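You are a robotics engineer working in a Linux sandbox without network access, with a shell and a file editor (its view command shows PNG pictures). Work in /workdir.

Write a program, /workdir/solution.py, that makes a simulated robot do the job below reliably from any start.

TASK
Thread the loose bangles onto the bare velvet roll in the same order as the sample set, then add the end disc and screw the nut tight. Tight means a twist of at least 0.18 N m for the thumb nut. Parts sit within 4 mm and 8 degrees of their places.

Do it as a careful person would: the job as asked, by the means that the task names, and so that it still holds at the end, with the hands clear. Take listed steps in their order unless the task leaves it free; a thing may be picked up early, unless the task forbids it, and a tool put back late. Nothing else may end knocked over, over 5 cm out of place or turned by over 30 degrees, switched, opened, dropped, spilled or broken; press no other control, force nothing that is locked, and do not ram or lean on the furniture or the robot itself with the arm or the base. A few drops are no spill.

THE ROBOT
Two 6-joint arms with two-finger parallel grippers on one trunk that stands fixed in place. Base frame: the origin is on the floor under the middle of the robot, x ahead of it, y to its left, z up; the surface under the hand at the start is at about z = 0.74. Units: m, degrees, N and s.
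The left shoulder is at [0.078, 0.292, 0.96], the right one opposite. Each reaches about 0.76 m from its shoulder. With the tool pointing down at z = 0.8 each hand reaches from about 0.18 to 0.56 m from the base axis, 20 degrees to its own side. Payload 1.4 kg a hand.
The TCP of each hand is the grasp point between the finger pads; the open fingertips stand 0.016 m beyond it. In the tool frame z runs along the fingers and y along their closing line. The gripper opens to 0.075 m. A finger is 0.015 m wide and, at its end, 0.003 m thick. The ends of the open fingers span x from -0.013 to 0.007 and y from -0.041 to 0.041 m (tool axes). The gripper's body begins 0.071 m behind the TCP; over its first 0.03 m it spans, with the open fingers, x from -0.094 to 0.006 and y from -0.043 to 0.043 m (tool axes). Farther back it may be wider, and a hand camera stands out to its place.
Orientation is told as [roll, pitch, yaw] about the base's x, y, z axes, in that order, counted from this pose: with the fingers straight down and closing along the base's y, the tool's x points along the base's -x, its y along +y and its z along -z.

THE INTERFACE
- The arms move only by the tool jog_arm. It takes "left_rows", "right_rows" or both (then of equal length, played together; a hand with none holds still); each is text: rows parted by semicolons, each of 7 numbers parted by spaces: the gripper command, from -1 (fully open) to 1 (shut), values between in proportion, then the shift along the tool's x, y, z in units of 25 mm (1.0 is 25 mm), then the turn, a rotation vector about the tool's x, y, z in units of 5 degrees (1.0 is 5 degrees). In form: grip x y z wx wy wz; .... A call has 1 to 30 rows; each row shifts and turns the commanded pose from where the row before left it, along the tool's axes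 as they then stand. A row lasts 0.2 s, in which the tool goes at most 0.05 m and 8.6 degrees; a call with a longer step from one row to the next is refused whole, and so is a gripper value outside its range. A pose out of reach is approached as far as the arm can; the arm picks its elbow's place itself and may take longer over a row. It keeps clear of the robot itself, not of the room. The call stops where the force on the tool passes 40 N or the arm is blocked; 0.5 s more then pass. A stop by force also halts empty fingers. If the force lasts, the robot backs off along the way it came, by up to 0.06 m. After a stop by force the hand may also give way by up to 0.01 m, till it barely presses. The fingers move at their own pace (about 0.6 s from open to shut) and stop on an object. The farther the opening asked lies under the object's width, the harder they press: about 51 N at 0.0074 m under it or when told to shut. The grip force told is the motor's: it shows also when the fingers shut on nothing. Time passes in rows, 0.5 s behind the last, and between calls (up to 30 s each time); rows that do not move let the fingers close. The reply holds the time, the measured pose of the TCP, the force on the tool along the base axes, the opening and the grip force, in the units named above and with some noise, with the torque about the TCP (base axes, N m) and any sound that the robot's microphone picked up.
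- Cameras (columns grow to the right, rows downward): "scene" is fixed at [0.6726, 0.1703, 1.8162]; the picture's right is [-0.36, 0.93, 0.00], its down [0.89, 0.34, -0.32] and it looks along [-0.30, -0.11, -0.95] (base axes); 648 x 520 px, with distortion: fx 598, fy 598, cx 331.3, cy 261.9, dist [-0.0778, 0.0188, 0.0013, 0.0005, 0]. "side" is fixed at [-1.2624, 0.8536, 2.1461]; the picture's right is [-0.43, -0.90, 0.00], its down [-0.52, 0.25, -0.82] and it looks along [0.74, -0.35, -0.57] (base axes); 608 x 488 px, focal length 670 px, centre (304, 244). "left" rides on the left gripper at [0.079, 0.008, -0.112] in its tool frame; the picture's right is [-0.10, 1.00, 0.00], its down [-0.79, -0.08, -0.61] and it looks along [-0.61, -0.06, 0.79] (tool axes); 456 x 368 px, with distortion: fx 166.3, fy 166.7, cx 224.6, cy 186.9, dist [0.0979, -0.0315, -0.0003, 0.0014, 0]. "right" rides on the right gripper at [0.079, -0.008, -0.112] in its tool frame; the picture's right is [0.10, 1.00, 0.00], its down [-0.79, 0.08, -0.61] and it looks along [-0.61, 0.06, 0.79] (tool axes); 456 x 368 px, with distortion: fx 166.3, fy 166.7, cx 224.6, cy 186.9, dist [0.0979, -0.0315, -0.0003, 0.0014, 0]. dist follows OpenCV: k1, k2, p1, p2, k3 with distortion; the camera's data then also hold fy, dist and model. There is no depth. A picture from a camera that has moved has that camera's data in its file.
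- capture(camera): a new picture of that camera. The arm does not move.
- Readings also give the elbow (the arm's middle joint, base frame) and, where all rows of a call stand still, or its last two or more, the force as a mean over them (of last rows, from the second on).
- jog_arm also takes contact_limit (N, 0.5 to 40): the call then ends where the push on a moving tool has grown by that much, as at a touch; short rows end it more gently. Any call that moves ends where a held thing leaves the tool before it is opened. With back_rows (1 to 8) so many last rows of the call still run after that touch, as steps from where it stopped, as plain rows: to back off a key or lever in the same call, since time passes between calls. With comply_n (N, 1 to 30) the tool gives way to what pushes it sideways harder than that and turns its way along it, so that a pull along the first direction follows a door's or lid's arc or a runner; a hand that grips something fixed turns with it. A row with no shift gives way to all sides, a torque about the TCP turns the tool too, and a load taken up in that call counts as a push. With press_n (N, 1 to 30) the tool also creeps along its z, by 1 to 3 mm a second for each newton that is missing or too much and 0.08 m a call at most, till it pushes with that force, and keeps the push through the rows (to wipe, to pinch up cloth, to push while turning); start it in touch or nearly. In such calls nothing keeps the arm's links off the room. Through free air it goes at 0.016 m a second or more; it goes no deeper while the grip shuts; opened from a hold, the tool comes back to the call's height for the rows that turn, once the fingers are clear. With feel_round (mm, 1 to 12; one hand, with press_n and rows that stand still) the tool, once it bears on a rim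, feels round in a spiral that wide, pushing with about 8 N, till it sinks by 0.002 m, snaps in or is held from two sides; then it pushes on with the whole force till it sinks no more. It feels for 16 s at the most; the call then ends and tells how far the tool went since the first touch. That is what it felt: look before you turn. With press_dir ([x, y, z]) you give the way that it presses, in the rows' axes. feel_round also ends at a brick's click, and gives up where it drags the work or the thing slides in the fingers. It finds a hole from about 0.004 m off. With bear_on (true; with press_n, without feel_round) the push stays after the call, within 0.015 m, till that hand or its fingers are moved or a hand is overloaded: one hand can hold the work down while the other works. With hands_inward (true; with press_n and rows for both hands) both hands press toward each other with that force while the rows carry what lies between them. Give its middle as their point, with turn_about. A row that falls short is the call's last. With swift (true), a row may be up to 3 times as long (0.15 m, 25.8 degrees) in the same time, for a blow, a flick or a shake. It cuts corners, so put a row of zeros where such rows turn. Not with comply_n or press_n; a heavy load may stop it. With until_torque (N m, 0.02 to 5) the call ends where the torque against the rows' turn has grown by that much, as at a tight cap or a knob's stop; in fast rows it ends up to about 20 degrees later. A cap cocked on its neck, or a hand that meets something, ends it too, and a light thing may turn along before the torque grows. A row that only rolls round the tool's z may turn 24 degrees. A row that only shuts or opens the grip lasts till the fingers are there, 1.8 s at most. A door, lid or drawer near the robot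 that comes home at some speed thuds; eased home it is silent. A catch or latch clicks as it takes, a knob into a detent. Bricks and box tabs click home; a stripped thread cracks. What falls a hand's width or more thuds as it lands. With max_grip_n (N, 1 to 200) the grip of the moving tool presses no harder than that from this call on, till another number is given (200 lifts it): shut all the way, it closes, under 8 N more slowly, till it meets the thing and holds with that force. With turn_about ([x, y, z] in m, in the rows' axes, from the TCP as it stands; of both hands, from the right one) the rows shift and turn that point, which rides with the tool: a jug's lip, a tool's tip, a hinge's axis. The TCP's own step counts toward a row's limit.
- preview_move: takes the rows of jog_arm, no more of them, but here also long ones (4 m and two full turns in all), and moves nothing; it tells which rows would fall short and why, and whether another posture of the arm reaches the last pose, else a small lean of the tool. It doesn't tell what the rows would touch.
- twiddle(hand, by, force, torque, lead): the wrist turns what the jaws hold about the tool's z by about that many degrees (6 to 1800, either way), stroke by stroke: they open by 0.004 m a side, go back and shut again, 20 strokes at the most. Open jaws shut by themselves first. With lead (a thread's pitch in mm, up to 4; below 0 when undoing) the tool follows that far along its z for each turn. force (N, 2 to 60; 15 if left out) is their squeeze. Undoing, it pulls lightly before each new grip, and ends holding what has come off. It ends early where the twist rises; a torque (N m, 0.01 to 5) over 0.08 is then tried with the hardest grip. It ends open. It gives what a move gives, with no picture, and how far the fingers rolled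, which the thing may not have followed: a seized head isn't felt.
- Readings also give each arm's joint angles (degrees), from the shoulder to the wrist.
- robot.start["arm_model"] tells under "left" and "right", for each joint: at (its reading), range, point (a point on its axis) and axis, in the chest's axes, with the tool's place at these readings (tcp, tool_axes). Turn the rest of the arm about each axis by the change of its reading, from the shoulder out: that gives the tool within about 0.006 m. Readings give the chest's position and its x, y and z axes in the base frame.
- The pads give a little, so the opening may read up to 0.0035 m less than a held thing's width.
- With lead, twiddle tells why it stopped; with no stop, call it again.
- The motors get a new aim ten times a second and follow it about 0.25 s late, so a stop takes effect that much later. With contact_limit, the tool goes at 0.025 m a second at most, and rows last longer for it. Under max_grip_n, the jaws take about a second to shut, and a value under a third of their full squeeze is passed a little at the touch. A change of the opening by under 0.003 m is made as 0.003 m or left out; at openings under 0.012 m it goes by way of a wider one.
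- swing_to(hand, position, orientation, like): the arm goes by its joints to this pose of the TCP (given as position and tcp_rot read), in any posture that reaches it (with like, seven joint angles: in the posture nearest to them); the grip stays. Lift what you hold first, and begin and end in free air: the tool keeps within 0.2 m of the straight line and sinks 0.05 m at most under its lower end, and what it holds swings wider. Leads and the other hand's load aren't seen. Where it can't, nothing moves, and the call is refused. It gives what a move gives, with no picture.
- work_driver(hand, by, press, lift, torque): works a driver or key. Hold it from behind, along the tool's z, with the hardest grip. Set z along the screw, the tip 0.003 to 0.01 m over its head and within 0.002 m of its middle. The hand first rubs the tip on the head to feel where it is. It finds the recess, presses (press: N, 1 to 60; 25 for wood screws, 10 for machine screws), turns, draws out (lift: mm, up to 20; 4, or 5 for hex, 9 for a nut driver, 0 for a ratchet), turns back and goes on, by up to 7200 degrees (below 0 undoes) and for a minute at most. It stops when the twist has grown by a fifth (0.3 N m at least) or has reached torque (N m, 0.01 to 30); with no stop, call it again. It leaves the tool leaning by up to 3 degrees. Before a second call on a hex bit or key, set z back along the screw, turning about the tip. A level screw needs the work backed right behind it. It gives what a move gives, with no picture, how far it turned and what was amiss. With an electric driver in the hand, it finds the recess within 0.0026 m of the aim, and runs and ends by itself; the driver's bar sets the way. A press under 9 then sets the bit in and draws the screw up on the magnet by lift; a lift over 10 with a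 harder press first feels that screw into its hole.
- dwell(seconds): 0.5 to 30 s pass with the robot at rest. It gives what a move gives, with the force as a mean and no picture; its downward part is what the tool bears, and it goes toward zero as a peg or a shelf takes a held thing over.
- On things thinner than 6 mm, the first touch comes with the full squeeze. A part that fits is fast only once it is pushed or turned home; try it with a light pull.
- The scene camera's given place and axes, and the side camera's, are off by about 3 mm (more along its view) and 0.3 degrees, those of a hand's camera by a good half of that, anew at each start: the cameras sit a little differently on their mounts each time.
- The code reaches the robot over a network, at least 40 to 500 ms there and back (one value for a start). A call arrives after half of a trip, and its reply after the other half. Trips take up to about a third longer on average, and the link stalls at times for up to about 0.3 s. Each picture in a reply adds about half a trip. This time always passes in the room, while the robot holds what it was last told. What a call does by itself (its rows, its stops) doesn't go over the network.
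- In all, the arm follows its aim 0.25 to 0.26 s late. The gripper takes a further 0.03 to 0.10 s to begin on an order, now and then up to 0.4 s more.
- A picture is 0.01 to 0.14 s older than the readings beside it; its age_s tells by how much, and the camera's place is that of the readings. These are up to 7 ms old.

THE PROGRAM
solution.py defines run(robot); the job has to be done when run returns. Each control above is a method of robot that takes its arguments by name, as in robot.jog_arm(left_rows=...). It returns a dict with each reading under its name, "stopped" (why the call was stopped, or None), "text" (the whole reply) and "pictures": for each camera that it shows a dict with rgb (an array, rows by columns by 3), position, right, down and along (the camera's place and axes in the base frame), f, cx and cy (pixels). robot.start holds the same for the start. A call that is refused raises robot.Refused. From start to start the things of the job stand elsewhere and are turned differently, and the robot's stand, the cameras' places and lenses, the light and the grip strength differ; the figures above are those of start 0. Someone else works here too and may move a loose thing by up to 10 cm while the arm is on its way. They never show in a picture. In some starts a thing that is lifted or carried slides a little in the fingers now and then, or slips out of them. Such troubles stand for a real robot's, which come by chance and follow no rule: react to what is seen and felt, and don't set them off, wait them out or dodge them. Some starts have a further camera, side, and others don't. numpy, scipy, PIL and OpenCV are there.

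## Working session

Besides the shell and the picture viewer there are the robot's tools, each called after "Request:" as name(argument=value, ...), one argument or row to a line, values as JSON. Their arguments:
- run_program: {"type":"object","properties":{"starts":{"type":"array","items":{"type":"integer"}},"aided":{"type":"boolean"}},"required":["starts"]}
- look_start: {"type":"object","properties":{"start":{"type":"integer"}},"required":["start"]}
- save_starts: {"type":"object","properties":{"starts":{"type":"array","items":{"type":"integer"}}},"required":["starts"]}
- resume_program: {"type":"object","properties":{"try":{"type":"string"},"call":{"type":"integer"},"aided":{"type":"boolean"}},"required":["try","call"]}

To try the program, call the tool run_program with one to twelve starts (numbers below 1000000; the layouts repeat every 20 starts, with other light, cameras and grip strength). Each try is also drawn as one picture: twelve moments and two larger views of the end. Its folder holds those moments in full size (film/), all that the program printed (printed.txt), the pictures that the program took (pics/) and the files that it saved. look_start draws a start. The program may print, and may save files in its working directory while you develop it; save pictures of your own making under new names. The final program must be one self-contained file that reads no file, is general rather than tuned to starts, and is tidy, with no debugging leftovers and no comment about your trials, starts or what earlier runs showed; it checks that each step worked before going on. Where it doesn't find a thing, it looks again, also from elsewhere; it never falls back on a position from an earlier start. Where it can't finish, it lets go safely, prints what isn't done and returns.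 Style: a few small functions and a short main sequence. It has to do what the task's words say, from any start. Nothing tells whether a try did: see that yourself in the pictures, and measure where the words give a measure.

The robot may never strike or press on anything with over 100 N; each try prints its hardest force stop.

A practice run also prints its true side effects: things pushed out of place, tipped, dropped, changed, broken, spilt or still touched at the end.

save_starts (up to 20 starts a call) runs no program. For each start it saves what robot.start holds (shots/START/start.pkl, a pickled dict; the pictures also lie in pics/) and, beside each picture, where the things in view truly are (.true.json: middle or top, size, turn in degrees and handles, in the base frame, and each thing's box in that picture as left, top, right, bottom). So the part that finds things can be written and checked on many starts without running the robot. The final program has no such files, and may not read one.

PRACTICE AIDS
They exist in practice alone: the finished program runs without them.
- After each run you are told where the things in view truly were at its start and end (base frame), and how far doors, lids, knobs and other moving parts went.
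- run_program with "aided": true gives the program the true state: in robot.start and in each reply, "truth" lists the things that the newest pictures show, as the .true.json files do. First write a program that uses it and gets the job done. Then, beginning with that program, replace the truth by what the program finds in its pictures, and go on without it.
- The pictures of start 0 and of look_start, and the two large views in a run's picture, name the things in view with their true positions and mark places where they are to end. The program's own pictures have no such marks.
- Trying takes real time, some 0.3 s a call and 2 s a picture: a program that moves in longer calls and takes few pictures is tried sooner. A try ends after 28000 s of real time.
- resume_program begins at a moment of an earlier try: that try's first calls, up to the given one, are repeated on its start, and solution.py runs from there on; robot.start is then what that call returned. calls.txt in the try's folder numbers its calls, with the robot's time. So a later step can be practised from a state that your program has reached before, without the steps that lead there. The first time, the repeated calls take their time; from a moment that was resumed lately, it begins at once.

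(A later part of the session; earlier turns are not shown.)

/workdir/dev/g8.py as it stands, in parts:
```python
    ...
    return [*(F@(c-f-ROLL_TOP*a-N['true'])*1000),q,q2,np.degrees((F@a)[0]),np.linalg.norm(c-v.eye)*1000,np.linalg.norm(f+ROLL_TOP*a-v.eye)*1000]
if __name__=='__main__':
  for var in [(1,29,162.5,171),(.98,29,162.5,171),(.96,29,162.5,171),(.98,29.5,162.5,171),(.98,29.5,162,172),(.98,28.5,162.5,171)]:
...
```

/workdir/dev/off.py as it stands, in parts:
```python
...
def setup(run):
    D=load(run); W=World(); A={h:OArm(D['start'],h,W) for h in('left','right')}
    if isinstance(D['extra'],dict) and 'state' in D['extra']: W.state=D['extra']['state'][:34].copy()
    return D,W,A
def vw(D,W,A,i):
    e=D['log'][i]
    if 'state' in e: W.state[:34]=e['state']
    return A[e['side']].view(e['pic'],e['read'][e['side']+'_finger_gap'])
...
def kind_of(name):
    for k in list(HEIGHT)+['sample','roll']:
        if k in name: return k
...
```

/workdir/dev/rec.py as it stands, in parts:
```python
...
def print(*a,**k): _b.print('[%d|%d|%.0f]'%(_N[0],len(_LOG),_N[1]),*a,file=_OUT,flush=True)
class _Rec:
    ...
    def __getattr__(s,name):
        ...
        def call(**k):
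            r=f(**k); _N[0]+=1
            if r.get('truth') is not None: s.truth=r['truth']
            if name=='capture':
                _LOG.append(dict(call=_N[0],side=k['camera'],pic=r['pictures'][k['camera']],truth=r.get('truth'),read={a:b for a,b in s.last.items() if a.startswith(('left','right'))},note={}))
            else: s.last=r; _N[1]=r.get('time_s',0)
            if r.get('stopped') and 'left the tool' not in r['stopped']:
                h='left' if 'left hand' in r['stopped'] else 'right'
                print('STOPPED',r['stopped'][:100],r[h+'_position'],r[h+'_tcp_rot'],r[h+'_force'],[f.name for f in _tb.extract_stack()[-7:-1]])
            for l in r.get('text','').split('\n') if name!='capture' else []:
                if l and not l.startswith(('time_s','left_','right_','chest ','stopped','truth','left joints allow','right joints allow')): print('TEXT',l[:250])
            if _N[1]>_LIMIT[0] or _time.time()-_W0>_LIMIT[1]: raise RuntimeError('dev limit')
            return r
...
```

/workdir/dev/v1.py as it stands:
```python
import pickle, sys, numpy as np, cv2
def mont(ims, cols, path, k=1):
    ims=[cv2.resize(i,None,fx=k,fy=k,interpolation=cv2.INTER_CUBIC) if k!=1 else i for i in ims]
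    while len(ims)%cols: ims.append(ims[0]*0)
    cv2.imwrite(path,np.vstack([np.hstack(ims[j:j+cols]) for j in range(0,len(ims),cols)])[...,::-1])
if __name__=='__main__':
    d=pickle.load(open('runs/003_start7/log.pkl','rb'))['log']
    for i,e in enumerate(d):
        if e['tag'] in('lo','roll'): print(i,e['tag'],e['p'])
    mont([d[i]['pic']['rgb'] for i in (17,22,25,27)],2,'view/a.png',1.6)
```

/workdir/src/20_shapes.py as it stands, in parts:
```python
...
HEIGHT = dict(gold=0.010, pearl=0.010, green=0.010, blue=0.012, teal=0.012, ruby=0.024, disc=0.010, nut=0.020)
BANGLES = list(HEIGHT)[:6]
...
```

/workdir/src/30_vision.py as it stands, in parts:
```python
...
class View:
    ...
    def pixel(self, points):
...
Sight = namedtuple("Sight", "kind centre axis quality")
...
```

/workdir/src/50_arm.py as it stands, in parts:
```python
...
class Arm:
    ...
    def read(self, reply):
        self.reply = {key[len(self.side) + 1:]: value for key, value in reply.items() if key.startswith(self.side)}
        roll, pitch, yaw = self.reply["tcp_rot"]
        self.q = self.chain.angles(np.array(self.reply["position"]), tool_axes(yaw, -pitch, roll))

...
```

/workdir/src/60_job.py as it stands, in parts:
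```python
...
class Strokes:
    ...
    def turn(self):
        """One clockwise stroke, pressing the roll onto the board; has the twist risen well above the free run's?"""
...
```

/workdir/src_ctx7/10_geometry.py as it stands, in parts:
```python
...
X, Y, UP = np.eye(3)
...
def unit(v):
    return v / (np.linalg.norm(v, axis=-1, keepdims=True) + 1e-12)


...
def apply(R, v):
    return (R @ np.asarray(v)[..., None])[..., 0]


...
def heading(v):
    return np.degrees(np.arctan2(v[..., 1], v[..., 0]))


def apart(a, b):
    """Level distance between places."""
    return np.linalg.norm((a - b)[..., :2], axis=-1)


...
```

View /workdir/view/a.png

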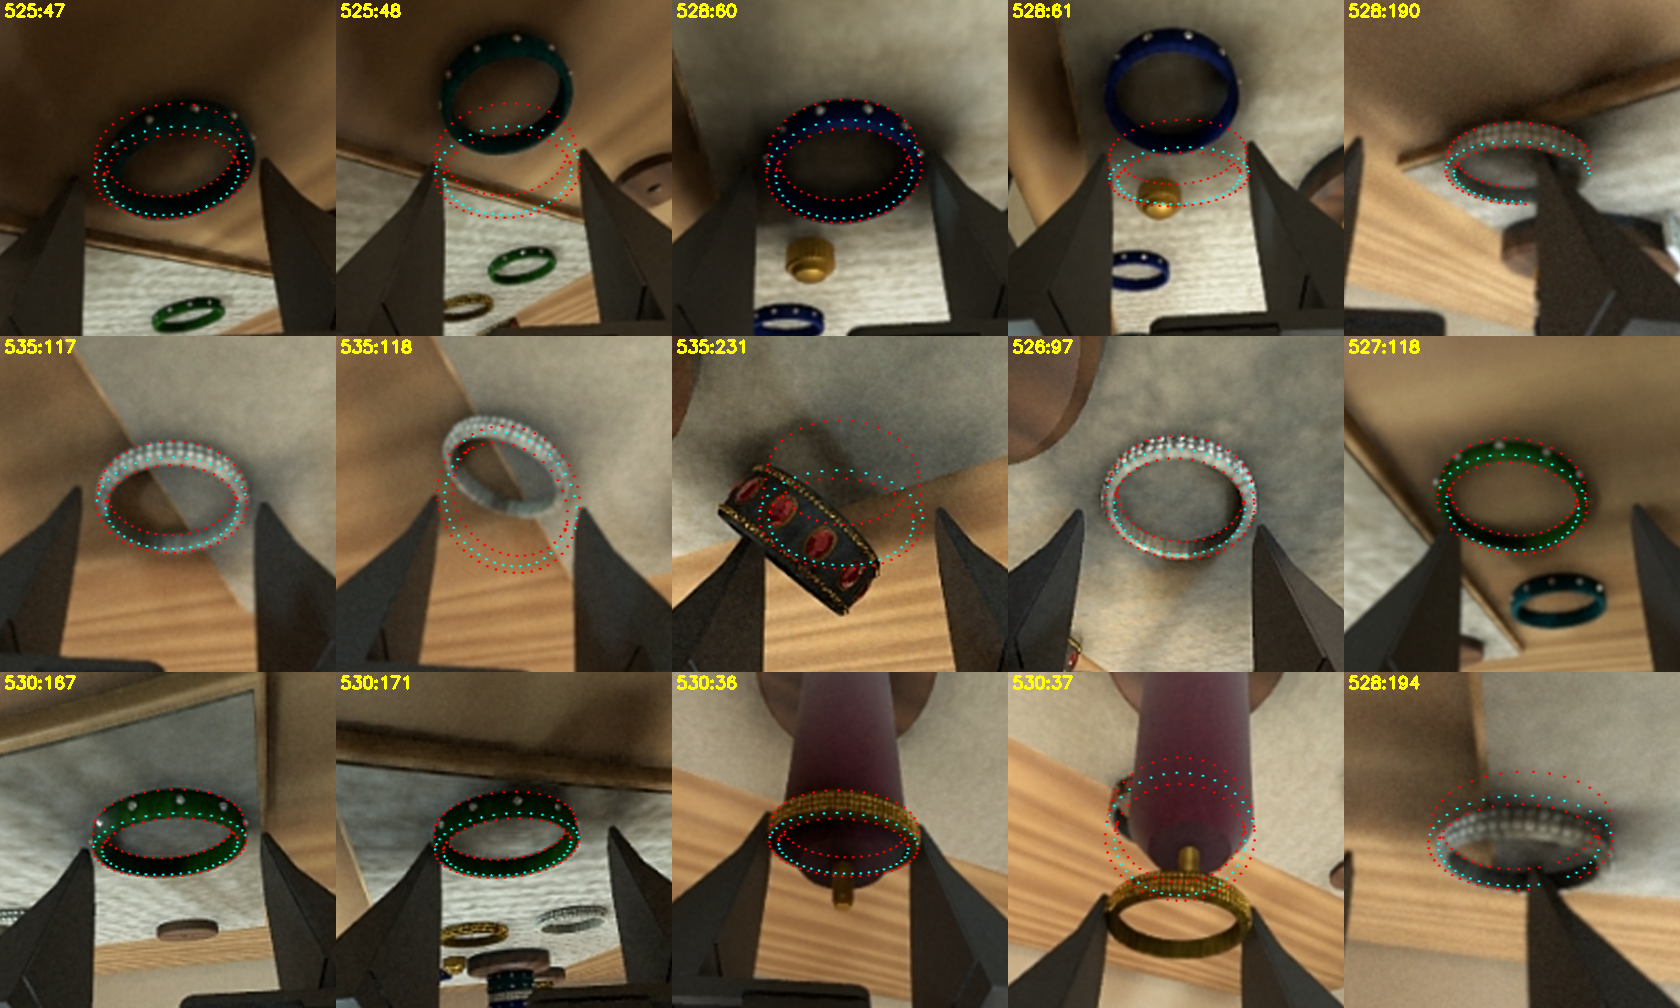

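```bash
cd /workdir; awk -F'[[|]' '$2>=545 && $2<=600' runs/029_start528/out.txt | grep -v ' low ' | cut -c1-200; grep -n "TEXT\|STOPPED" runs/029_start*/out.txt | grep -v "left the tool\|heard" | cut -c1-260
```

```text
[556|186|1363] sunk blue 12.6 TRUE(+1.3 -0.6 +153.0) 9/0 g58.8
[559|187|1367] check blue q0.66 vote +0.50 caught z149 tilt 40 q0.32 [(115, 0), (59, 0)]
[559|187|1367] ===== pearl
[564|188|1386] inspect right pearl [ 0.43  -0.259  0.756] tilt 8 pearl q0.45 d (-0.3 -2.1 +2.1) tilt 10 T(-3.4 -3.0 -0.1) tilt 0 
[568|189|1402] track right pearl [ 0.43  -0.259  0.756] tilt 8 pearl q0.40 d (-0.2 -2.2 +2.3) tilt 10 T(-3.4 -3.0 -0.1) tilt 0 m1(+22.6 -37.6 +0.1)
[570|190|1404] track right pearl [ 0.43  -0.26   0.757] tilt 9 pearl q0.61 d (-0.9 +0.1 -4.3) tilt 3 T(-3.1 -3.9 +1.1) tilt 0 m1(+12.3 -32.8 -2.0)
[577|191|1419] track right pearl [ 0.429 -0.259  0.754] tilt 0 pearl q0.70 d (-0.7 -2.7 -0.8) tilt 2 T(-4.0 -3.5 -1.8) tilt 0 m6(+14.6 -27.9 +2.0)
[577|191|1419] grip miss (+14.3 -26.4 +2.2)
[577|191|1419] the hand does not get to the pearl part; trying again
[582|192|1434] inspect right pearl [ 0.423 -0.268  0.749] tilt 0 pearl q0.57 d (-2.3 +2.5 -2.8) tilt 1 T(-7.9 +0.6 -7.1) tilt 0 
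[587|193|1456] track right pearl [ 0.423 -0.268  0.749] tilt 0 pearl q0.37 d (+3.3 -2.6 +1.9) tilt 5 T(-7.9 +0.6 -7.1) tilt 0 m1(+10.6 -36.9 -3.8)
[589|194|1458] track right pearl [ 0.425 -0.271  0.751] tilt 0 pearl q0.40 d (+5.5 -0.6 -2.6) tilt 7 T(-6.2 -1.9 -4.8) tilt 0 m1(+5.7 -32.6 -0.9)
[596|195|1473] track right pearl [ 0.425 -0.271  0.751] tilt 7 pearl q0.40 d (+4.5 +2.4 -1.2) tilt 7 T(-5.5 -2.4 -4.9) tilt 0 m6(+18.8 -29.1 +3.3)
[596|195|1473] grip miss (+21.3 -28.2 +3.0)
[596|195|1473] the hand does not get to the pearl part; trying again
runs/029_start325/out.txt:73:[540|73|1070] STOPPED stopped in row 30 (right hand): the arm was blocked; the commanded pose is now the measured one [0.3689, 0.1255, 0.9384] [4.8, -58.2, 47.4] [0.2, -0.2, 1.7] ['add', 'free_hands', 'set_down', 'visit', 'follow',
runs/029_start325/out.txt:74:[540|73|1070] TEXT stops so far: 1
runs/029_start325/out.txt:76:[541|73|1077] STOPPED stopped in row 27 (right hand): the arm was blocked (hand on something outside); the commanded pose  [0.3761, 0.1275, 0.9252] [0.7, -58.8, 51.8] [0.5, 1.4, 3.2] ['add', 'free_hands', 'set_down', 'visit', 'foll
runs/029_start325/out.txt:77:[541|73|1077] TEXT stops so far: 2
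runs/029_start325/out.txt:79:[542|73|1079] TEXT stops so far: 2
runs/029_start325/out.txt:80:[543|73|1086] TEXT stops so far: 2
runs/029_start325/out.txt:81:[544|73|1089] TEXT stops so far: 2
runs/029_start325/out.txt:82:[545|73|1096] TEXT stops so far: 2
runs/029_start325/out.txt:83:[546|73|1100] TEXT stops so far: 2
runs/029_start325/out.txt:85:[548|74|1102] TEXT stops so far: 2
runs/029_start528/out.txt:207:[717|228|1874] TEXT right hand out of reach, approached as far as the arm can: row 1 (row 1: joint 4 at its end (1 is at the shoulder); short by 0.009 m and 3.0 degrees)
runs/029_start535/out.txt:232:[786|249|1836] STOPPED stopped in row 8 (left hand): the force on the tool passed its limit at 42 N (the readings are from  [0.2553, 0.2752, 0.7643] [1.2, -16.9, -65.6] [0.9, 0.4, 12.4] ['add', 'fetch', 'pick', 'settle', 'follow',
runs/029_start535/out.txt:233:[786|249|1836] TEXT stops so far: 1, the hardest at 42 N
runs/029_start535/out.txt:235:[787|249|1837] TEXT stops so far: 1, the hardest at 42 N
runs/029_start535/out.txt:236:[788|249|1838] TEXT stops so far: 1, the hardest at 42 N
runs/029_start535/out.txt:237:[789|249|1845] TEXT stops so far: 1, the hardest at 42 N
runs/029_start535/out.txt:238:[790|249|1848] TEXT stops so far: 1, the hardest at 42 N
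runs/029_start535/out.txt:240:[792|250|1852] TEXT stops so far: 1, the hardest at 42 N
runs/029_start535/out.txt:241:[793|250|1855] TEXT stops so far: 1, the hardest at 42 N
runs/029_start535/out.txt:243:[795|251|1857] TEXT stops so far: 1, the hardest at 42 N
runs/029_start535/out.txt:245:[797|252|1859] TEXT stops so far: 1, the hardest at 42 N
runs/029_start535/out.txt:246:[798|252|1861] TEXT stops so far: 1, the hardest at 42 N
runs/029_start535/out.txt:247:[799|252|1863] TEXT stops so far: 1, the hardest at 42 N
runs/029_start535/out.txt:248:[800|252|1865] TEXT stops so far: 1, the hardest at 42 N
runs/029_start535/out.txt:249:[801|252|1868] TEXT stops so far: 1, the hardest at 42 N
runs/029_start535/out.txt:250:[802|252|1870] TEXT stops so far: 1, the hardest at 42 N
runs/029_start535/out.txt:253:[804|253|1871] TEXT stops so far: 1, the hardest at 42 N
runs/029_start535/out.txt:254:[805|253|1872] TEXT stops so far: 1, the hardest at 42 N
runs/029_start535/out.txt:255:[806|253|1873] TEXT stops so far: 1, the hardest at 42 N
runs/029_start535/out.txt:256:[807|253|1874] TEXT stops so far: 1, the hardest at 42 N
runs/029_start535/out.txt:257:[808|253|1876] TEXT stops so far: 1, the hardest at 42 N
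runs/029_start535/out.txt:260:[810|254|1883] TEXT stops so far: 1, the hardest at 42 N
runs/029_start535/out.txt:261:[811|254|1890] TEXT stops so far: 1, the hardest at 42 N
runs/029_start535/out.txt:262:[812|254|1893] TEXT stops so far: 1, the hardest at 42 N
runs/029_start535/out.txt:264:[813|254|1899] TEXT stops so far: 1, the hardest at 42 N
runs/029_start535/out.txt:265:[814|254|1903] TEXT stops so far: 1, the hardest at 42 N
runs/029_start535/out.txt:267:[817|256|1906] TEXT stops so far: 1, the hardest at 42 N
runs/029_start535/out.txt:268:[818|256|1908] TEXT stops so far: 1, the hardest at 42 N
runs/029_start535/out.txt:270:[821|258|1910] TEXT stops so far: 1, the hardest at 42 N
runs/029_start535/out.txt:271:[822|258|1912] TEXT stops so far: 1, the hardest at 42 N
runs/029_start535/out.txt:273:[825|260|1914] TEXT stops so far: 1, the hardest at 42 N
runs/029_start535/out.txt:275:[827|261|1916] TEXT stops so far: 1, the hardest at 42 N
runs/029_start535/out.txt:276:[828|261|1919] TEXT stops so far: 1, the hardest at 42 N
runs/029_start535/out.txt:278:[830|262|1926] TEXT stops so far: 1, the hardest at 42 N
runs/029_start535/out.txt:279:[831|262|1931] TEXT stops so far: 1, the hardest at 42 N
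runs/029_start535/out.txt:280:[832|262|1938] TEXT stops so far: 1, the hardest at 42 N
runs/029_start535/out.txt:281:[833|262|1942] TEXT stops so far: 1, the hardest at 42 N
runs/029_start535/out.txt:282:[834|262|1944] TEXT stops so far: 1, the hardest at 42 N
runs/029_start535/out.txt:284:[836|263|1946] TEXT stops so far: 1, the hardest at 42 N
runs/029_start535/out.txt:286:[838|264|1948] TEXT stops so far: 1, the hardest at 42 N
runs/029_start535/out.txt:289:[840|265|1949] TEXT stops so far: 1, the hardest at 42 N
runs/029_start535/out.txt:290:[841|265|1950] TEXT stops so far: 1, the hardest at 42 N
runs/029_start535/out.txt:291:[842|265|1951] TEXT stops so far: 1, the hardest at 42 N
runs/029_start535/out.txt:292:[843|265|1953] TEXT stops so far: 1, the hardest at 42 N
runs/029_start535/out.txt:293:[844|265|1954] TEXT stops so far: 1, the hardest at 42 N
runs/029_start535/out.txt:296:[846|266|1955] TEXT stops so far: 1, the hardest at 42 N
runs/029_start535/out.txt:298:[847|266|1962] TEXT stops so far: 1, the hardest at 42 N
runs/029_start535/out.txt:299:[848|266|1967] TEXT stops so far: 1, the hardest at 42 N
runs/029_start535/out.txt:300:[849|266|1969] TEXT stops so far: 1, the hardest at 42 N
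runs/029_start535/out.txt:301:[850|266|1971] TEXT stops so far: 1, the hardest at 42 N
runs/029_start535/out.txt:302:[851|266|1973] TEXT stops so far: 1, the hardest at 42 N
runs/029_start535/out.txt:303:[852|266|1974] TEXT stops so far: 1, the hardest at 42 N
runs/029_start535/out.txt:304:[853|266|1978] TEXT stops so far: 1, the hardest at 42 N
runs/029_start535/out.txt:305:[854|266|1979] TEXT stops so far: 1, the hardest at 42 N
runs/029_start535/out.txt:306:[855|266|1985] TEXT stops so far: 1, the hardest at 42 N
runs/029_start535/out.txt:307:[856|266|1990] TEXT stops so far: 1, the hardest at 42 N
runs/029_start535/out.txt:308:[857|266|1996] TEXT stops so far: 1, the hardest at 42 N
runs/029_start535/out.txt:309:[858|266|2000] TEXT stops so far: 1, the hardest at 42 N
runs/029_start535/out.txt:312:[860|267|2008] TEXT stops so far: 1, the hardest at 42 N
runs/029_start535/out.txt:313:[861|267|2011] TEXT stops so far: 1, the hardest at 42 N
runs/029_start535/out.txt:314:[862|267|2017] TEXT stops so far: 1, the hardest at 42 N
runs/029_start535/out.txt:315:[863|267|2022] TEXT stops so far: 1, the hardest at 42 N
runs/029_start535/out.txt:317:[865|268|2027] TEXT stops so far: 1, the hardest at 42 N
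runs/029_start535/out.txt:318:[866|268|2029] TEXT stops so far: 1, the hardest at 42 N
runs/029_start535/out.txt:320:[868|269|2031] TEXT stops so far: 1, the hardest at 42 N
runs/029_start535/out.txt:322:[870|270|2033] TEXT stops so far: 1, the hardest at 42 N
runs/029_start535/out.txt:325:[872|271|2034] TEXT stops so far: 1, the hardest at 42 N
runs/029_start535/out.txt:326:[873|271|2035] TEXT stops so far: 1, the hardest at 42 N
runs/029_start535/out.txt:327:[874|271|2036] TEXT stops so far: 1, the hardest at 42 N
runs/029_start535/out.txt:328:[875|271|2037] TEXT stops so far: 1, the hardest at 42 N
runs/029_start535/out.txt:329:[876|271|2038] TEXT stops so far: 1, the hardest at 42 N
runs/029_start535/out.txt:332:[878|272|2045] TEXT stops so far: 1, the hardest at 42 N
runs/029_start535/out.txt:333:[879|272|2046] TEXT stops so far: 1, the hardest at 42 N
runs/029_start535/out.txt:335:[880|272|2053] TEXT stops so far: 1, the hardest at 42 N
runs/029_start535/out.txt:336:[881|272|2057] TEXT stops so far: 1, the hardest at 42 N
runs/029_start535/out.txt:338:[884|274|2060] TEXT stops so far: 1, the hardest at 42 N
runs/029_start535/out.txt:339:[885|274|2062] TEXT stops so far: 1, the hardest at 42 N
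runs/029_start535/out.txt:341:[888|276|2064] TEXT stops so far: 1, the hardest at 42 N
runs/029_start535/out.txt:342:[889|276|2066] TEXT stops so far: 1, the hardest at 42 N
runs/029_start535/out.txt:344:[892|278|2068] TEXT stops so far: 1, the hardest at 42 N
runs/029_start535/out.txt:346:[894|279|2069] TEXT stops so far: 1, the hardest at 42 N
runs/029_start535/out.txt:347:[895|279|2072] TEXT stops so far: 1, the hardest at 42 N
runs/029_start535/out.txt:350:[897|280|2080] TEXT stops so far: 1, the hardest at 42 N
runs/029_start535/out.txt:351:[898|280|2084] TEXT stops so far: 1, the hardest at 42 N
runs/029_start535/out.txt:352:[899|280|2090] TEXT stops so far: 1, the hardest at 42 N
runs/029_start535/out.txt:353:[900|280|2093] TEXT stops so far: 1, the hardest at 42 N
runs/029_start535/out.txt:355:[902|281|2104] TEXT stops so far: 1, the hardest at 42 N
runs/029_start535/out.txt:356:[903|281|2108] TEXT stops so far: 1, the hardest at 42 N
runs/029_start535/out.txt:357:[904|281|2114] TEXT stops so far: 1, the hardest at 42 N
runs/029_start535/out.txt:358:[905|281|2121] TEXT stops so far: 1, the hardest at 42 N
runs/029_start535/out.txt:359:[906|281|2122] TEXT stops so far: 1, the hardest at 42 N
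runs/029_start535/out.txt:361:[908|282|2132] TEXT stops so far: 1, the hardest at 42 N
runs/029_start535/out.txt:362:[909|282|2133] TEXT stops so far: 1, the hardest at 42 N
runs/029_start535/out.txt:364:[911|283|2142] TEXT stops so far: 1, the hardest at 42 N
runs/029_start535/out.txt:365:[912|283|2147] TEXT stops so far: 1, the hardest at 42 N
runs/029_start535/out.txt:366:[914|284|2154] TEXT stops so far: 1, the hardest at 42 N
runs/029_start535/out.txt:367:[915|284|2155] TEXT stops so far: 1, the hardest at 42 N
runs/029_start535/out.txt:368:[917|285|2162] TEXT stops so far: 1, the hardest at 42 N
runs/029_start535/out.txt:369:[918|285|2162] TEXT stops so far: 1, the hardest at 42 N
runs/029_start535/out.txt:370:[920|286|2168] TEXT stops so far: 1, the hardest at 42 N
runs/029_start535/out.txt:371:[922|287|2175] TEXT stops so far: 1, the hardest at 42 N
runs/029_start535/out.txt:372:[923|287|2176] TEXT stops so far: 1, the hardest at 42 N
runs/029_start535/out.txt:373:[925|288|2182] TEXT stops so far: 1, the hardest at 42 N
runs/029_start535/out.txt:374:[927|289|2188] TEXT stops so far: 1, the hardest at 42 N
runs/029_start535/out.txt:375:[928|289|2191] TEXT stops so far: 1, the hardest at 42 N
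runs/029_start535/out.txt:376:[930|290|2197] TEXT stops so far: 1, the hardest at 42 N
runs/029_start535/out.txt:377:[931|290|2198] TEXT stops so far: 1, the hardest at 42 N
runs/029_start535/out.txt:378:[933|291|2205] TEXT stops so far: 1, the hardest at 42 N
runs/029_start535/out.txt:379:[934|291|2209] TEXT stops so far: 1, the hardest at 42 N
runs/029_start535/out.txt:380:[935|291|2216] TEXT stops so far: 1, the hardest at 42 N
runs/029_start535/out.txt:381:[937|292|2222] TEXT stops so far: 1, the hardest at 42 N
runs/029_start535/out.txt:382:[938|292|2224] TEXT stops so far: 1, the hardest at 42 N
runs/029_start535/out.txt:383:[940|293|2230] TEXT stops so far: 1, the hardest at 42 N
runs/029_start535/out.txt:384:[941|293|2232] TEXT stops so far: 1, the hardest at 42 N
runs/029_start535/out.txt:385:[943|294|2237] TEXT stops so far: 1, the hardest at 42 N
runs/029_start535/out.txt:386:[945|295|2244] TEXT stops so far: 1, the hardest at 42 N
runs/029_start535/out.txt:387:[946|295|2245] TEXT stops so far: 1, the hardest at 42 N
runs/029_start535/out.txt:388:[948|296|2251] TEXT stops so far: 1, the hardest at 42 N
runs/029_start535/out.txt:389:[950|297|2257] TEXT stops so far: 1, the hardest at 42 N
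runs/029_start535/out.txt:390:[951|297|2260] TEXT stops so far: 1, the hardest at 42 N
runs/029_start535/out.txt:391:[953|298|2266] TEXT stops so far: 1, the hardest at 42 N
runs/029_start535/out.txt:392:[954|298|2267] TEXT stops so far: 1, the hardest at 42 N
runs/029_start535/out.txt:394:[956|299|2300] TEXT stops so far: 1, the hardest at 42 N
runs/029_start535/out.txt:395:[957|299|2304] TEXT stops so far: 1, the hardest at 42 N
runs/029_start535/out.txt:396:[958|299|2311] TEXT stops so far: 1, the hardest at 42 N
runs/029_start535/out.txt:397:[959|299|2318] TEXT stops so far: 1, the hardest at 42 N
runs/029_start535/out.txt:398:[960|299|2319] TEXT stops so far: 1, the hardest at 42 N
runs/029_start535/out.txt:400:[962|300|2328] TEXT stops so far: 1, the hardest at 42 N
runs/029_start535/out.txt:401:[963|300|2329] TEXT stops so far: 1, the hardest at 42 N
runs/029_start535/out.txt:404:[965|301|2333] TEXT stops so far: 1, the hardest at 42 N
runs/029_start535/out.txt:405:[966|301|2334] TEXT stops so far: 1, the hardest at 42 N
runs/029_start535/out.txt:406:[967|301|2340] TEXT stops so far: 1, the hardest at 42 N
runs/029_start535/out.txt:407:[968|301|2345] TEXT stops so far: 1, the hardest at 42 N
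runs/029_start535/out.txt:408:[970|302|2352] TEXT stops so far: 1, the hardest at 42 N
runs/029_start535/out.txt:409:[971|302|2353] TEXT stops so far: 1, the hardest at 42 N
runs/029_start535/out.txt:410:[973|303|2359] TEXT stops so far: 1, the hardest at 42 N
runs/029_start535/out.txt:411:[974|303|2360] TEXT stops so far: 1, the hardest at 42 N
runs/029_start535/out.txt:412:[976|304|2365] TEXT stops so far: 1, the hardest at 42 N
runs/029_start535/out.txt:413:[978|305|2372] TEXT stops so far: 1, the hardest at 42 N
runs/029_start535/out.txt:414:[979|305|2374] TEXT stops so far: 1, the hardest at 42 N
runs/029_start535/out.txt:415:[981|306|2379] TEXT stops so far: 1, the hardest at 42 N
runs/029_start535/out.txt:416:[983|307|2386] TEXT stops so far: 1, the hardest at 42 N
runs/029_start535/out.txt:417:[984|307|2388] TEXT stops so far: 1, the hardest at 42 N
runs/029_start535/out.txt:418:[986|308|2395] TEXT stops so far: 1, the hardest at 42 N
runs/029_start535/out.txt:419:[987|308|2396] TEXT stops so far: 1, the hardest at 42 N
runs/029_start535/out.txt:420:[989|309|2403] TEXT stops so far: 1, the hardest at 42 N
runs/029_start535/out.txt:421:[990|309|2407] TEXT stops so far: 1, the hardest at 42 N
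runs/029_start535/out.txt:422:[991|309|2413] TEXT stops so far: 1, the hardest at 42 N
runs/029_start535/out.txt:423:[993|310|2420] TEXT stops so far: 1, the hardest at 42 N
runs/029_start535/out.txt:424:[994|310|2421] TEXT stops so far: 1, the hardest at 42 N
runs/029_start535/out.txt:425:[996|311|2428] TEXT stops so far: 1, the hardest at 42 N
runs/029_start535/out.txt:426:[997|311|2429] TEXT stops so far: 1, the hardest at 42 N
runs/029_start535/out.txt:427:[999|312|2434] TEXT stops so far: 1, the hardest at 42 N
runs/029_start535/out.txt:428:[1001|313|2441] TEXT stops so far: 1, the hardest at 42 N
runs/029_start535/out.txt:429:[1002|313|2442] TEXT stops so far: 1, the hardest at 42 N
runs/029_start535/out.txt:430:[1004|314|2448] TEXT stops so far: 1, the hardest at 42 N
runs/029_start535/out.txt:431:[1006|315|2455] TEXT stops so far: 1, the hardest at 42 N
runs/029_start535/out.txt:432:[1007|315|2457] TEXT stops so far: 1, the hardest at 42 N
runs/029_start535/out.txt:433:[1009|316|2464] TEXT stops so far: 1, the hardest at 42 N
runs/029_start535/out.txt:434:[1010|316|2465] TEXT stops so far: 1, the hardest at 42 N
runs/029_start535/out.txt:436:[1012|317|2498] TEXT stops so far: 1, the hardest at 42 N
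runs/029_start535/out.txt:437:[1013|317|2502] TEXT stops so far: 1, the hardest at 42 N
runs/029_start535/out.txt:438:[1014|317|2508] TEXT stops so far: 1, the hardest at 42 N
runs/029_start535/out.txt:439:[1015|317|2515] TEXT stops so far: 1, the hardest at 42 N
runs/029_start535/out.txt:440:[1016|317|2516] TEXT stops so far: 1, the hardest at 42 N
runs/029_start535/out.txt:442:[1018|318|2525] TEXT stops so far: 1, the hardest at 42 N
runs/029_start535/out.txt:443:[1019|318|2526] TEXT stops so far: 1, the hardest at 42 N
runs/029_start535/out.txt:446:[1021|319|2530] TEXT stops so far: 1, the hardest at 42 N
runs/029_start535/out.txt:447:[1022|319|2531] TEXT stops so far: 1, the hardest at 42 N
runs/029_start535/out.txt:448:[1023|319|2537] TEXT stops so far: 1, the hardest at 42 N
runs/029_start535/out.txt:449:[1024|319|2541] TEXT stops so far: 1, the hardest at 42 N
runs/029_start535/out.txt:450:[1026|320|2548] TEXT stops so far: 1, the hardest at 42 N
runs/029_start535/out.txt:451:[1027|320|2549] TEXT stops so far: 1, the hardest at 42 N
runs/029_start535/out.txt:452:[1029|321|2555] TEXT stops so far: 1, the hardest at 42 N
runs/029_start535/out.txt:453:[1031|322|2561] TEXT stops so far: 1, the hardest at 42 N
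runs/029_start535/out.txt:454:[1033|323|2567] TEXT stops so far: 1, the hardest at 42 N
runs/029_start535/out.txt:455:[1034|323|2569] TEXT stops so far: 1, the hardest at 42 N
runs/029_start535/out.txt:456:[1036|324|2574] TEXT stops so far: 1, the hardest at 42 N
runs/029_start535/out.txt:457:[1038|325|2581] TEXT stops so far: 1, the hardest at 42 N
runs/029_start535/out.txt:458:[1039|325|2583] TEXT stops so far: 1, the hardest at 42 N
runs/029_start535/out.txt:459:[1041|326|2590] TEXT stops so far: 1, the hardest at 42 N
runs/029_start535/out.txt:460:[1042|326|2591] TEXT stops so far: 1, the hardest at 42 N
runs/029_start535/out.txt:461:[1044|327|2598] TEXT stops so far: 1, the hardest at 42 N
runs/029_start535/out.txt:462:[1045|327|2602] TEXT stops so far: 1, the hardest at 42 N
runs/029_start535/out.txt:463:[1046|327|2609] TEXT stops so far: 1, the hardest at 42 N
runs/029_start535/out.txt:464:[1048|328|2616] TEXT stops so far: 1, the hardest at 42 N
runs/029_start535/out.txt:465:[1049|328|2617] TEXT stops so far: 1, the hardest at 42 N
runs/029_start535/out.txt:466:[1051|329|2624] TEXT stops so far: 1, the hardest at 42 N
runs/029_start535/out.txt:467:[1053|330|2629] TEXT stops so far: 1, the hardest at 42 N
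runs/029_start535/out.txt:468:[1055|331|2636] TEXT stops so far: 1, the hardest at 42 N
runs/029_start535/out.txt:469:[1056|331|2638] TEXT stops so far: 1, the hardest at 42 N
runs/029_start535/out.txt:470:[1058|332|2644] TEXT stops so far: 1, the hardest at 42 N
runs/029_start535/out.txt:471:[1060|333|2650] TEXT stops so far: 1, the hardest at 42 N
runs/029_start535/out.txt:472:[1061|333|2652] TEXT stops so far: 1, the hardest at 42 N
runs/029_start535/out.txt:473:[1063|334|2659] TEXT stops so far: 1, the hardest at 42 N
runs/029_start535/out.txt:474:[1064|334|2660] TEXT stops so far: 1, the hardest at 42 N
runs/029_start535/out.txt:476:[1066|335|2692] TEXT stops so far: 1, the hardest at 42 N
runs/029_start535/out.txt:477:[1067|335|2697] TEXT stops so far: 1, the hardest at 42 N
runs/029_start535/out.txt:478:[1068|335|2704] TEXT stops so far: 1, the hardest at 42 N
runs/029_start535/out.txt:479:[1069|335|2710] TEXT stops so far: 1, the hardest at 42 N
runs/029_start535/out.txt:480:[1070|335|2711] TEXT stops so far: 1, the hardest at 42 N
runs/029_start535/out.txt:482:[1072|336|2720] TEXT stops so far: 1, the hardest at 42 N
runs/029_start535/out.txt:483:[1073|336|2722] TEXT stops so far: 1, the hardest at 42 N
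runs/029_start535/out.txt:486:[1075|337|2725] TEXT stops so far: 1, the hardest at 42 N
runs/029_start535/out.txt:487:[1076|337|2726] TEXT stops so far: 1, the hardest at 42 N
runs/029_start535/out.txt:488:[1077|337|2732] TEXT stops so far: 1, the hardest at 42 N
runs/029_start535/out.txt:489:[1078|337|2738] TEXT stops so far: 1, the hardest at 42 N
runs/029_start535/out.txt:490:[1080|338|2744] TEXT stops so far: 1, the hardest at 42 N
runs/029_start535/out.txt:491:[1081|338|2745] TEXT stops so far: 1, the hardest at 42 N
runs/029_start535/out.txt:492:[1083|339|2752] TEXT stops so far: 1, the hardest at 42 N
runs/029_start535/out.txt:493:[1084|339|2753] TEXT stops so far: 1, the hardest at 42 N
runs/029_start535/out.txt:494:[1086|340|2758] TEXT stops so far: 1, the hardest at 42 N
runs/029_start535/out.txt:495:[1088|341|2765] TEXT stops so far: 1, the hardest at 42 N
runs/029_start535/out.txt:496:[1089|341|2766] TEXT stops so far: 1, the hardest at 42 N
runs/029_start535/out.txt:497:[1091|342|2772] TEXT stops so far: 1, the hardest at 42 N
runs/029_start535/out.txt:498:[1093|343|2779] TEXT stops so far: 1, the hardest at 42 N
runs/029_start535/out.txt:499:[1094|343|2781] TEXT stops so far: 1, the hardest at 42 N
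runs/029_start535/out.txt:500:[1096|344|2788] TEXT stops so far: 1, the hardest at 42 N
runs/029_start535/out.txt:501:[1097|344|2788] TEXT stops so far: 1, the hardest at 42 N
runs/029_start535/out.txt:502:[1099|345|2795] TEXT stops so far: 1, the hardest at 42 N
runs/029_start535/out.txt:503:[1100|345|2799] TEXT stops so far: 1, the hardest at 42 N
runs/029_start535/out.txt:504:[1101|345|2805] TEXT stops so far: 1, the hardest at 42 N
```

```bash
cd /workdir; sed -i '/stops so far/d' runs/029_*/out.txt; sed -i "s/'left joints allow','right joints allow')/'left joints allow','right joints allow','stops so far')/" dev/rec.py
cat > dev/t1.py <<'E'
from off import *
D,W,A=setup('029_start528')
a=A['right']; print('low',a.chain.low.round(0),'high',a.chain.high.round(0))
for i in [186,187,188,189,190,191,192,193,194,227,228,229]:
    e=D['log'][i]; r=e['read']; a.read(r); 
    print(i,e['side'],r['right_position'],r['right_tcp_rot'],a.q.round(1),r['right_force'])
E
python3 dev/t1.py; head -3 runs/029_start528/calls.txt | cut -c1-200; grep -n "^ *56[0-9]" runs/029_start528/calls.txt | cut -c1-160
```

```text
low [-148. -178.   15. -164.  -88. -118.] high [173.  28. 161.  12.  88. 118.]
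186 right [0.3172, -0.0305, 0.9727] [-3.5, -26.7, 64.8] [ 46.1 -83.2  86.6 -29.9   4.9 -16.7] [0.4, -0.2, 0.7]
187 right [0.4468, -0.2994, 0.8136] [-5.1, -24.3, 68.2] [ -3.1 -63.5  97.7 -47.5  21.1 -67.7] [0.5, -0.1, 0.6]
188 right [0.4466, -0.3039, 0.7931] [-2.0, -33.2, 47.4] [ -6.5 -64.  107.2 -65.9  25.  -48.3] [0.1, 1.0, 1.4]
189 right [0.4378, -0.2973, 0.7762] [-1.6, -34.5, 47.7] [ -6.3 -62.7 111.2 -71.8  26.2 -48. ] [-0.4, 0.7, 0.6]
190 right [0.4438, -0.2876, 0.771] [-5.8, -28.3, 49.2] [ -1.1 -61.4 109.1 -71.1  17.3 -45.2] [-0.7, 1.1, 4.9]
191 right [0.4485, -0.2986, 0.8138] [-1.7, -23.0, 106.7] [  -3.4  -53.8   81.1  -20.7   22.1 -111.1] [0.0, 0.1, 0.8]
192 right [0.4352, -0.2989, 0.7834] [-3.5, -32.1, -13.7] [  4.  -66.2 115.1 -78.8 -12.7  15.3] [-0.6, -0.2, 1.6]
193 right [0.4319, -0.2976, 0.773] [-3.4, -32.2, -13.6] [  4.3 -64.8 116.5 -81.7 -12.7  15.4] [-0.8, 0.7, 0.5]
194 right [0.4456, -0.2906, 0.772] [-6.6, -40.0, -11.7] [  7.7 -63.5 119.8 -92.9 -18.7  15.6] [-2.3, 0.3, 5.5]
227 right [0.2805, -0.4154, 1.0099] [-5.0, -3.0, -10.3] [-22.6 -89.2  83.    2.3  -4.2 -12.3] [0.5, -0.3, 0.6]
228 right [0.2884, -0.3522, 1.0016] [-0.6, -1.5, -22.5] [-13.9 -89.9  85.6   2.9  -0.8   8.6] [0.8, -0.6, 0.1]
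229 right [0.4684, -0.3497, 1.0073] [4.7, -1.9, -86.6] [-12.6 -59.   44.8   9.2  -0.5  73.9] [-0.7, 0.8, -1.3]
1 6.8 s jog_arm
2 7.7 s jog_arm
3 9.2 s jog_arm
560:560 1374.6 s jog_arm
561:561 1376.0 s jog_arm
562:562 1382.7 s jog_arm
563:563 1385.7 s jog_arm
564:564 1385.9 s capture
565:565 1396.2 s jog_arm
566:566 1399.4 s jog_arm
567:567 1401.5 s jog_arm
568:568 1401.8 s capture
569:569 1404.2 s jog_arm
```

```bash
cd /workdir; grep -c "left the tool" runs/029_*/out.txt | tr '\n' ' '; grep "TEXT" runs/029_start528/out.txt | cut -c1-200 | head; grep -v "jog_arm$\|capture$" runs/029_start528/calls.txt | head -20 | cut -c1-250; grep "right.* m[0-9]" runs/029_start528/out.txt | sed -E 's/ track.* m([0-9])/ m\1/' | head -30 | tr '\n' ' '; grep -n "low.* m[0-9]" runs/029_start528/out.txt | sed -E 's/^[0-9]*:(\[[0-9]*)\|.* (m[0-9].*)/\1 \2/' | awk '{k=$2; if (last!=1 || 1) print}' | tail -32 | tr '\n' ' '
```

```text
runs/029_start320/out.txt:0 runs/029_start323/out.txt:0 runs/029_start325/out.txt:0 runs/029_start327/out.txt:0 runs/029_start336/out.txt:0 runs/029_start338/out.txt:0 runs/029_start525/out.txt:0 runs/029_start526/out.txt:0 runs/029_start527/out.txt:0 runs/029_start528/out.txt:0 runs/029_start530/out.txt:0 runs/029_start535/out.txt:0 [717|228|1874] TEXT right hand out of reach, approached as far as the arm can: row 1 (row 1: joint 4 at its end (1 is at the shoulder); short by 0.009 m and 3.0 degrees)
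718 1875.2 s swing_to
[568|189|1402] m1(+22.6 -37.6 +0.1) [570|190|1404] m1(+12.3 -32.8 -2.0) [577|191|1419] m6(+14.6 -27.9 +2.0) [587|193|1456] m1(+10.6 -36.9 -3.8) [589|194|1458] m1(+5.7 -32.6 -0.9) [596|195|1473] m6(+18.8 -29.1 +3.3) [606|197|1506] m1(+21.2 -32.2 -0.4) [608|198|1509] m1(+15.4 -28.4 +0.5) [620|201|1550] m1(+15.7 -36.9 -2.2) [679|220|1768] m1(+18.3 -35.7 -1.1) [681|221|1771] m1(+12.4 -33.6 -0.5) [688|222|1786] m6(+13.1 -32.3 +0.5) [697|224|1815] m1(+16.8 -37.5 +1.1) [699|225|1819] m1(+16.2 -32.4 +0.7) [706|226|1833] m6(+16.2 -33.8 -0.8) [773|246|2075] m1(+0.0 +2.6 -3.5) [775|247|2078] m1(+0.2 +0.4 -1.5) [777|248|2081] m1(+0.1 -0.3 +0.4) [83 m2(-0.2 -0.0 +0.0) [86 m1(+0.3 -0.1 +0.4) [118 m2(+0.8 +0.6 +2.6) [121 m1(+0.3 +0.0 +1.6) [152 m1(-1.5 +1.0 +1.4) [155 m1(-0.2 +0.1 -0.8) [214 m2(-0.2 +0.3 -1.3) [218 m2(-0.0 -0.0 +1.3) [246 m1(+0.5 -1.1 -1.5) [254 m6(-0.2 -0.2 +0.5) [287 m2(-1.5 -0.2 +0.5) [295 m6(-0.0 +0.2 +0.8) [361 m2(+0.4 -0.2 +1.0) [366 m3(-0.4 +0.2 +1.2) [396 m3(+0.4 -0.5 -1.2) [399 m1(+0.2 +0.3 +0.3) [433 m2(-0.0 -0.2 -1.7) [436 m1(-0.1 -0.5 -0.6) [514 m1(-1.5 -0.8 +4.1) [517 m1(+0.4 -0.1 +0.1) [546 m2(+0.8 +0.4 +0.8) [554 m6(-0.4 -0.0 -0.4) [793 m2(-0.3 -0.0 +0.9) [801 m6(-0.1 +0.1 +1.5) 
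```

```bash
cd /workdir; for s in 525 526 527 530 535; do echo "== $s"; grep "track" runs/029_start$s/out.txt | grep -v "0\.[89][0-9]* *\]" | sed -E 's/^\[([0-9]*)\|.* track (.)[a-z]* .* (m[0-9].*)/\1\2 \3/' | awk 'NR%3==1' | sed -E 's/m[0-9]//; s/\.[0-9]//g' | tr '\n' ' '; echo; done
```

```text
== 525
65l (+3 -0 -3) 86l (+0 +1 +1) 177l (+1 +1 -5) 208r (-0 -2 -6) 249r (+1 -0 -1) 330r (+2 +1 +3) 
== 526
62l (+4 -0 +3) 102l (+3 -1 -2) 119l (-1 -4 -6) 210r (-1 -1 +0) 247l (+3 +2 -0) 334r (+11 +0 +16) 352r (+4 +9 -1) 399r (+0 +0 -2) 443l (+4 +4 -10) 498l (+2 +0 +0) 
== 527
59r (+3 +1 +1) 122r (-2 -2 -3) 168r (+2 -1 -0) 247r (-1 -1 -2) 318r (-1 -3 -5) 357r (+1 -0 +0) 385l (-1 +16 -5) 402l (-4 +13 -9) 432r (-0 -0 -0) 501r (+1 +0 +7) 851r (+2 +1 -2) 902r (+2 +0 +5) 957r (+1 -2 -3) 
== 530
58r (+2 -1 +0) 140r (+0 -13 +3) 244l (+3 +0 +2) 269r (+0 +0 -0) 330l (+1 -1 +2) 359r (+2 -3 +1) 396r (+0 +2 +1) 455r (+3 +1 -2) 495r (+3 +1 -0) 536r (-1 -0 -1) 579l (+3 +8 -5) 596l (+5 +5 -3) 614l (+3 +6 -7) 644r (+2 -2 -0) 683r (+2 -0 -1) 
== 535
59r (+3 +1 -1) 144l (+3 +1 -4) 190l (+1 -1 -2) 366r (+2 +0 -1) 451r (-1 -3 -6) 529r (-7 +5 -8) 580r (+1 -2 -3) 689r (+2 +0 -3) 729l (+2 +14 -4) 745r (+1 -0 +0) 781l (+8 +1 +2) 803l (+3 +0 +2) 871r (+0 +0 -0) 
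```

```bash
cd /workdir; cat > dev/k1.py <<'E'
"""collect stack checks with the true stack"""
from off import *
import os
def cases(pref):
    out=[]
    for f in sorted(glob.glob(f'/workdir/runs/{pref}*/log.pkl')):
        run=f.split('/')[-2]; D,W,A=setup(run); last={}
        for i,e in enumerate(D['log']):
            for t in e['truth'] or []: last[t.get('id',t['name'])]=t
            if 'check' in e['note'] and e['note']['check'][2][0] in BANGLES:
                T=e['truth'] or []; roll=[t for t in T if 'bare' in t['name']]
                if not roll: continue
                on=sorted((round(t['centre'][2]*1000-751),kind_of(t['name']),t['tilt']) for t in T if kind_of(t['name']) in BANGLES and apart(np.array(t['centre']),np.array(roll[0]['centre']))<.012)
                out.append(dict(run=run,i=i,view=vw(D,W,A,i),roll=Sight(*e['note']['check'][0]),on=on,stack=e['stack'],kind=e['note']['check'][2][0],vote=e['note']['check'][1],tilt=roll[0]['tilt']))
    return out
def strip(v,roll,r=.03):
    ways=apply(turn(UP,heading(v.eye-roll.centre)+np.linspace(-70,70,41)),X)
    return v.read(v.pixel(roll.centre+np.arange(.17,0,-.001)[:,None,None]*roll.axis+r*ways))
if __name__=='__main__':
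    C=cases('029_start5'); print(len(C)); ims=[]
    for c in C[::2][:68]:
        im=cv2.resize((strip(c['view'],c['roll'])-12).clip(0,255).astype(np.uint8),None,fx=2.3,fy=1.5); im=np.ascontiguousarray(im)
        low=[z+HEIGHT[k]*500 for z,k,t in c['on'] if z<138 and t%180<8]; top=max(low+[22]); y=int((170-top)*1.5); cv2.line(im,(0,y),(14,y),(255,255,0),1)
        cv2.putText(im,'%s:%d'%(c['run'][-3:],c['i']),(1,12),0,.4,(255,255,0),1); cv2.putText(im,'e%.0f d%.0f'%(np.degrees(np.arcsin(unit(c['view'].eye-c['roll'].centre)[2])),np.linalg.norm(c['view'].eye-c['roll'].centre)*100),(1,26),0,.4,(255,255,0),1); ims.append(im)
    mont(ims,17,'view/a.png')
E
rm -f view/*.png; python3 dev/k1.py
```

```text
164
```

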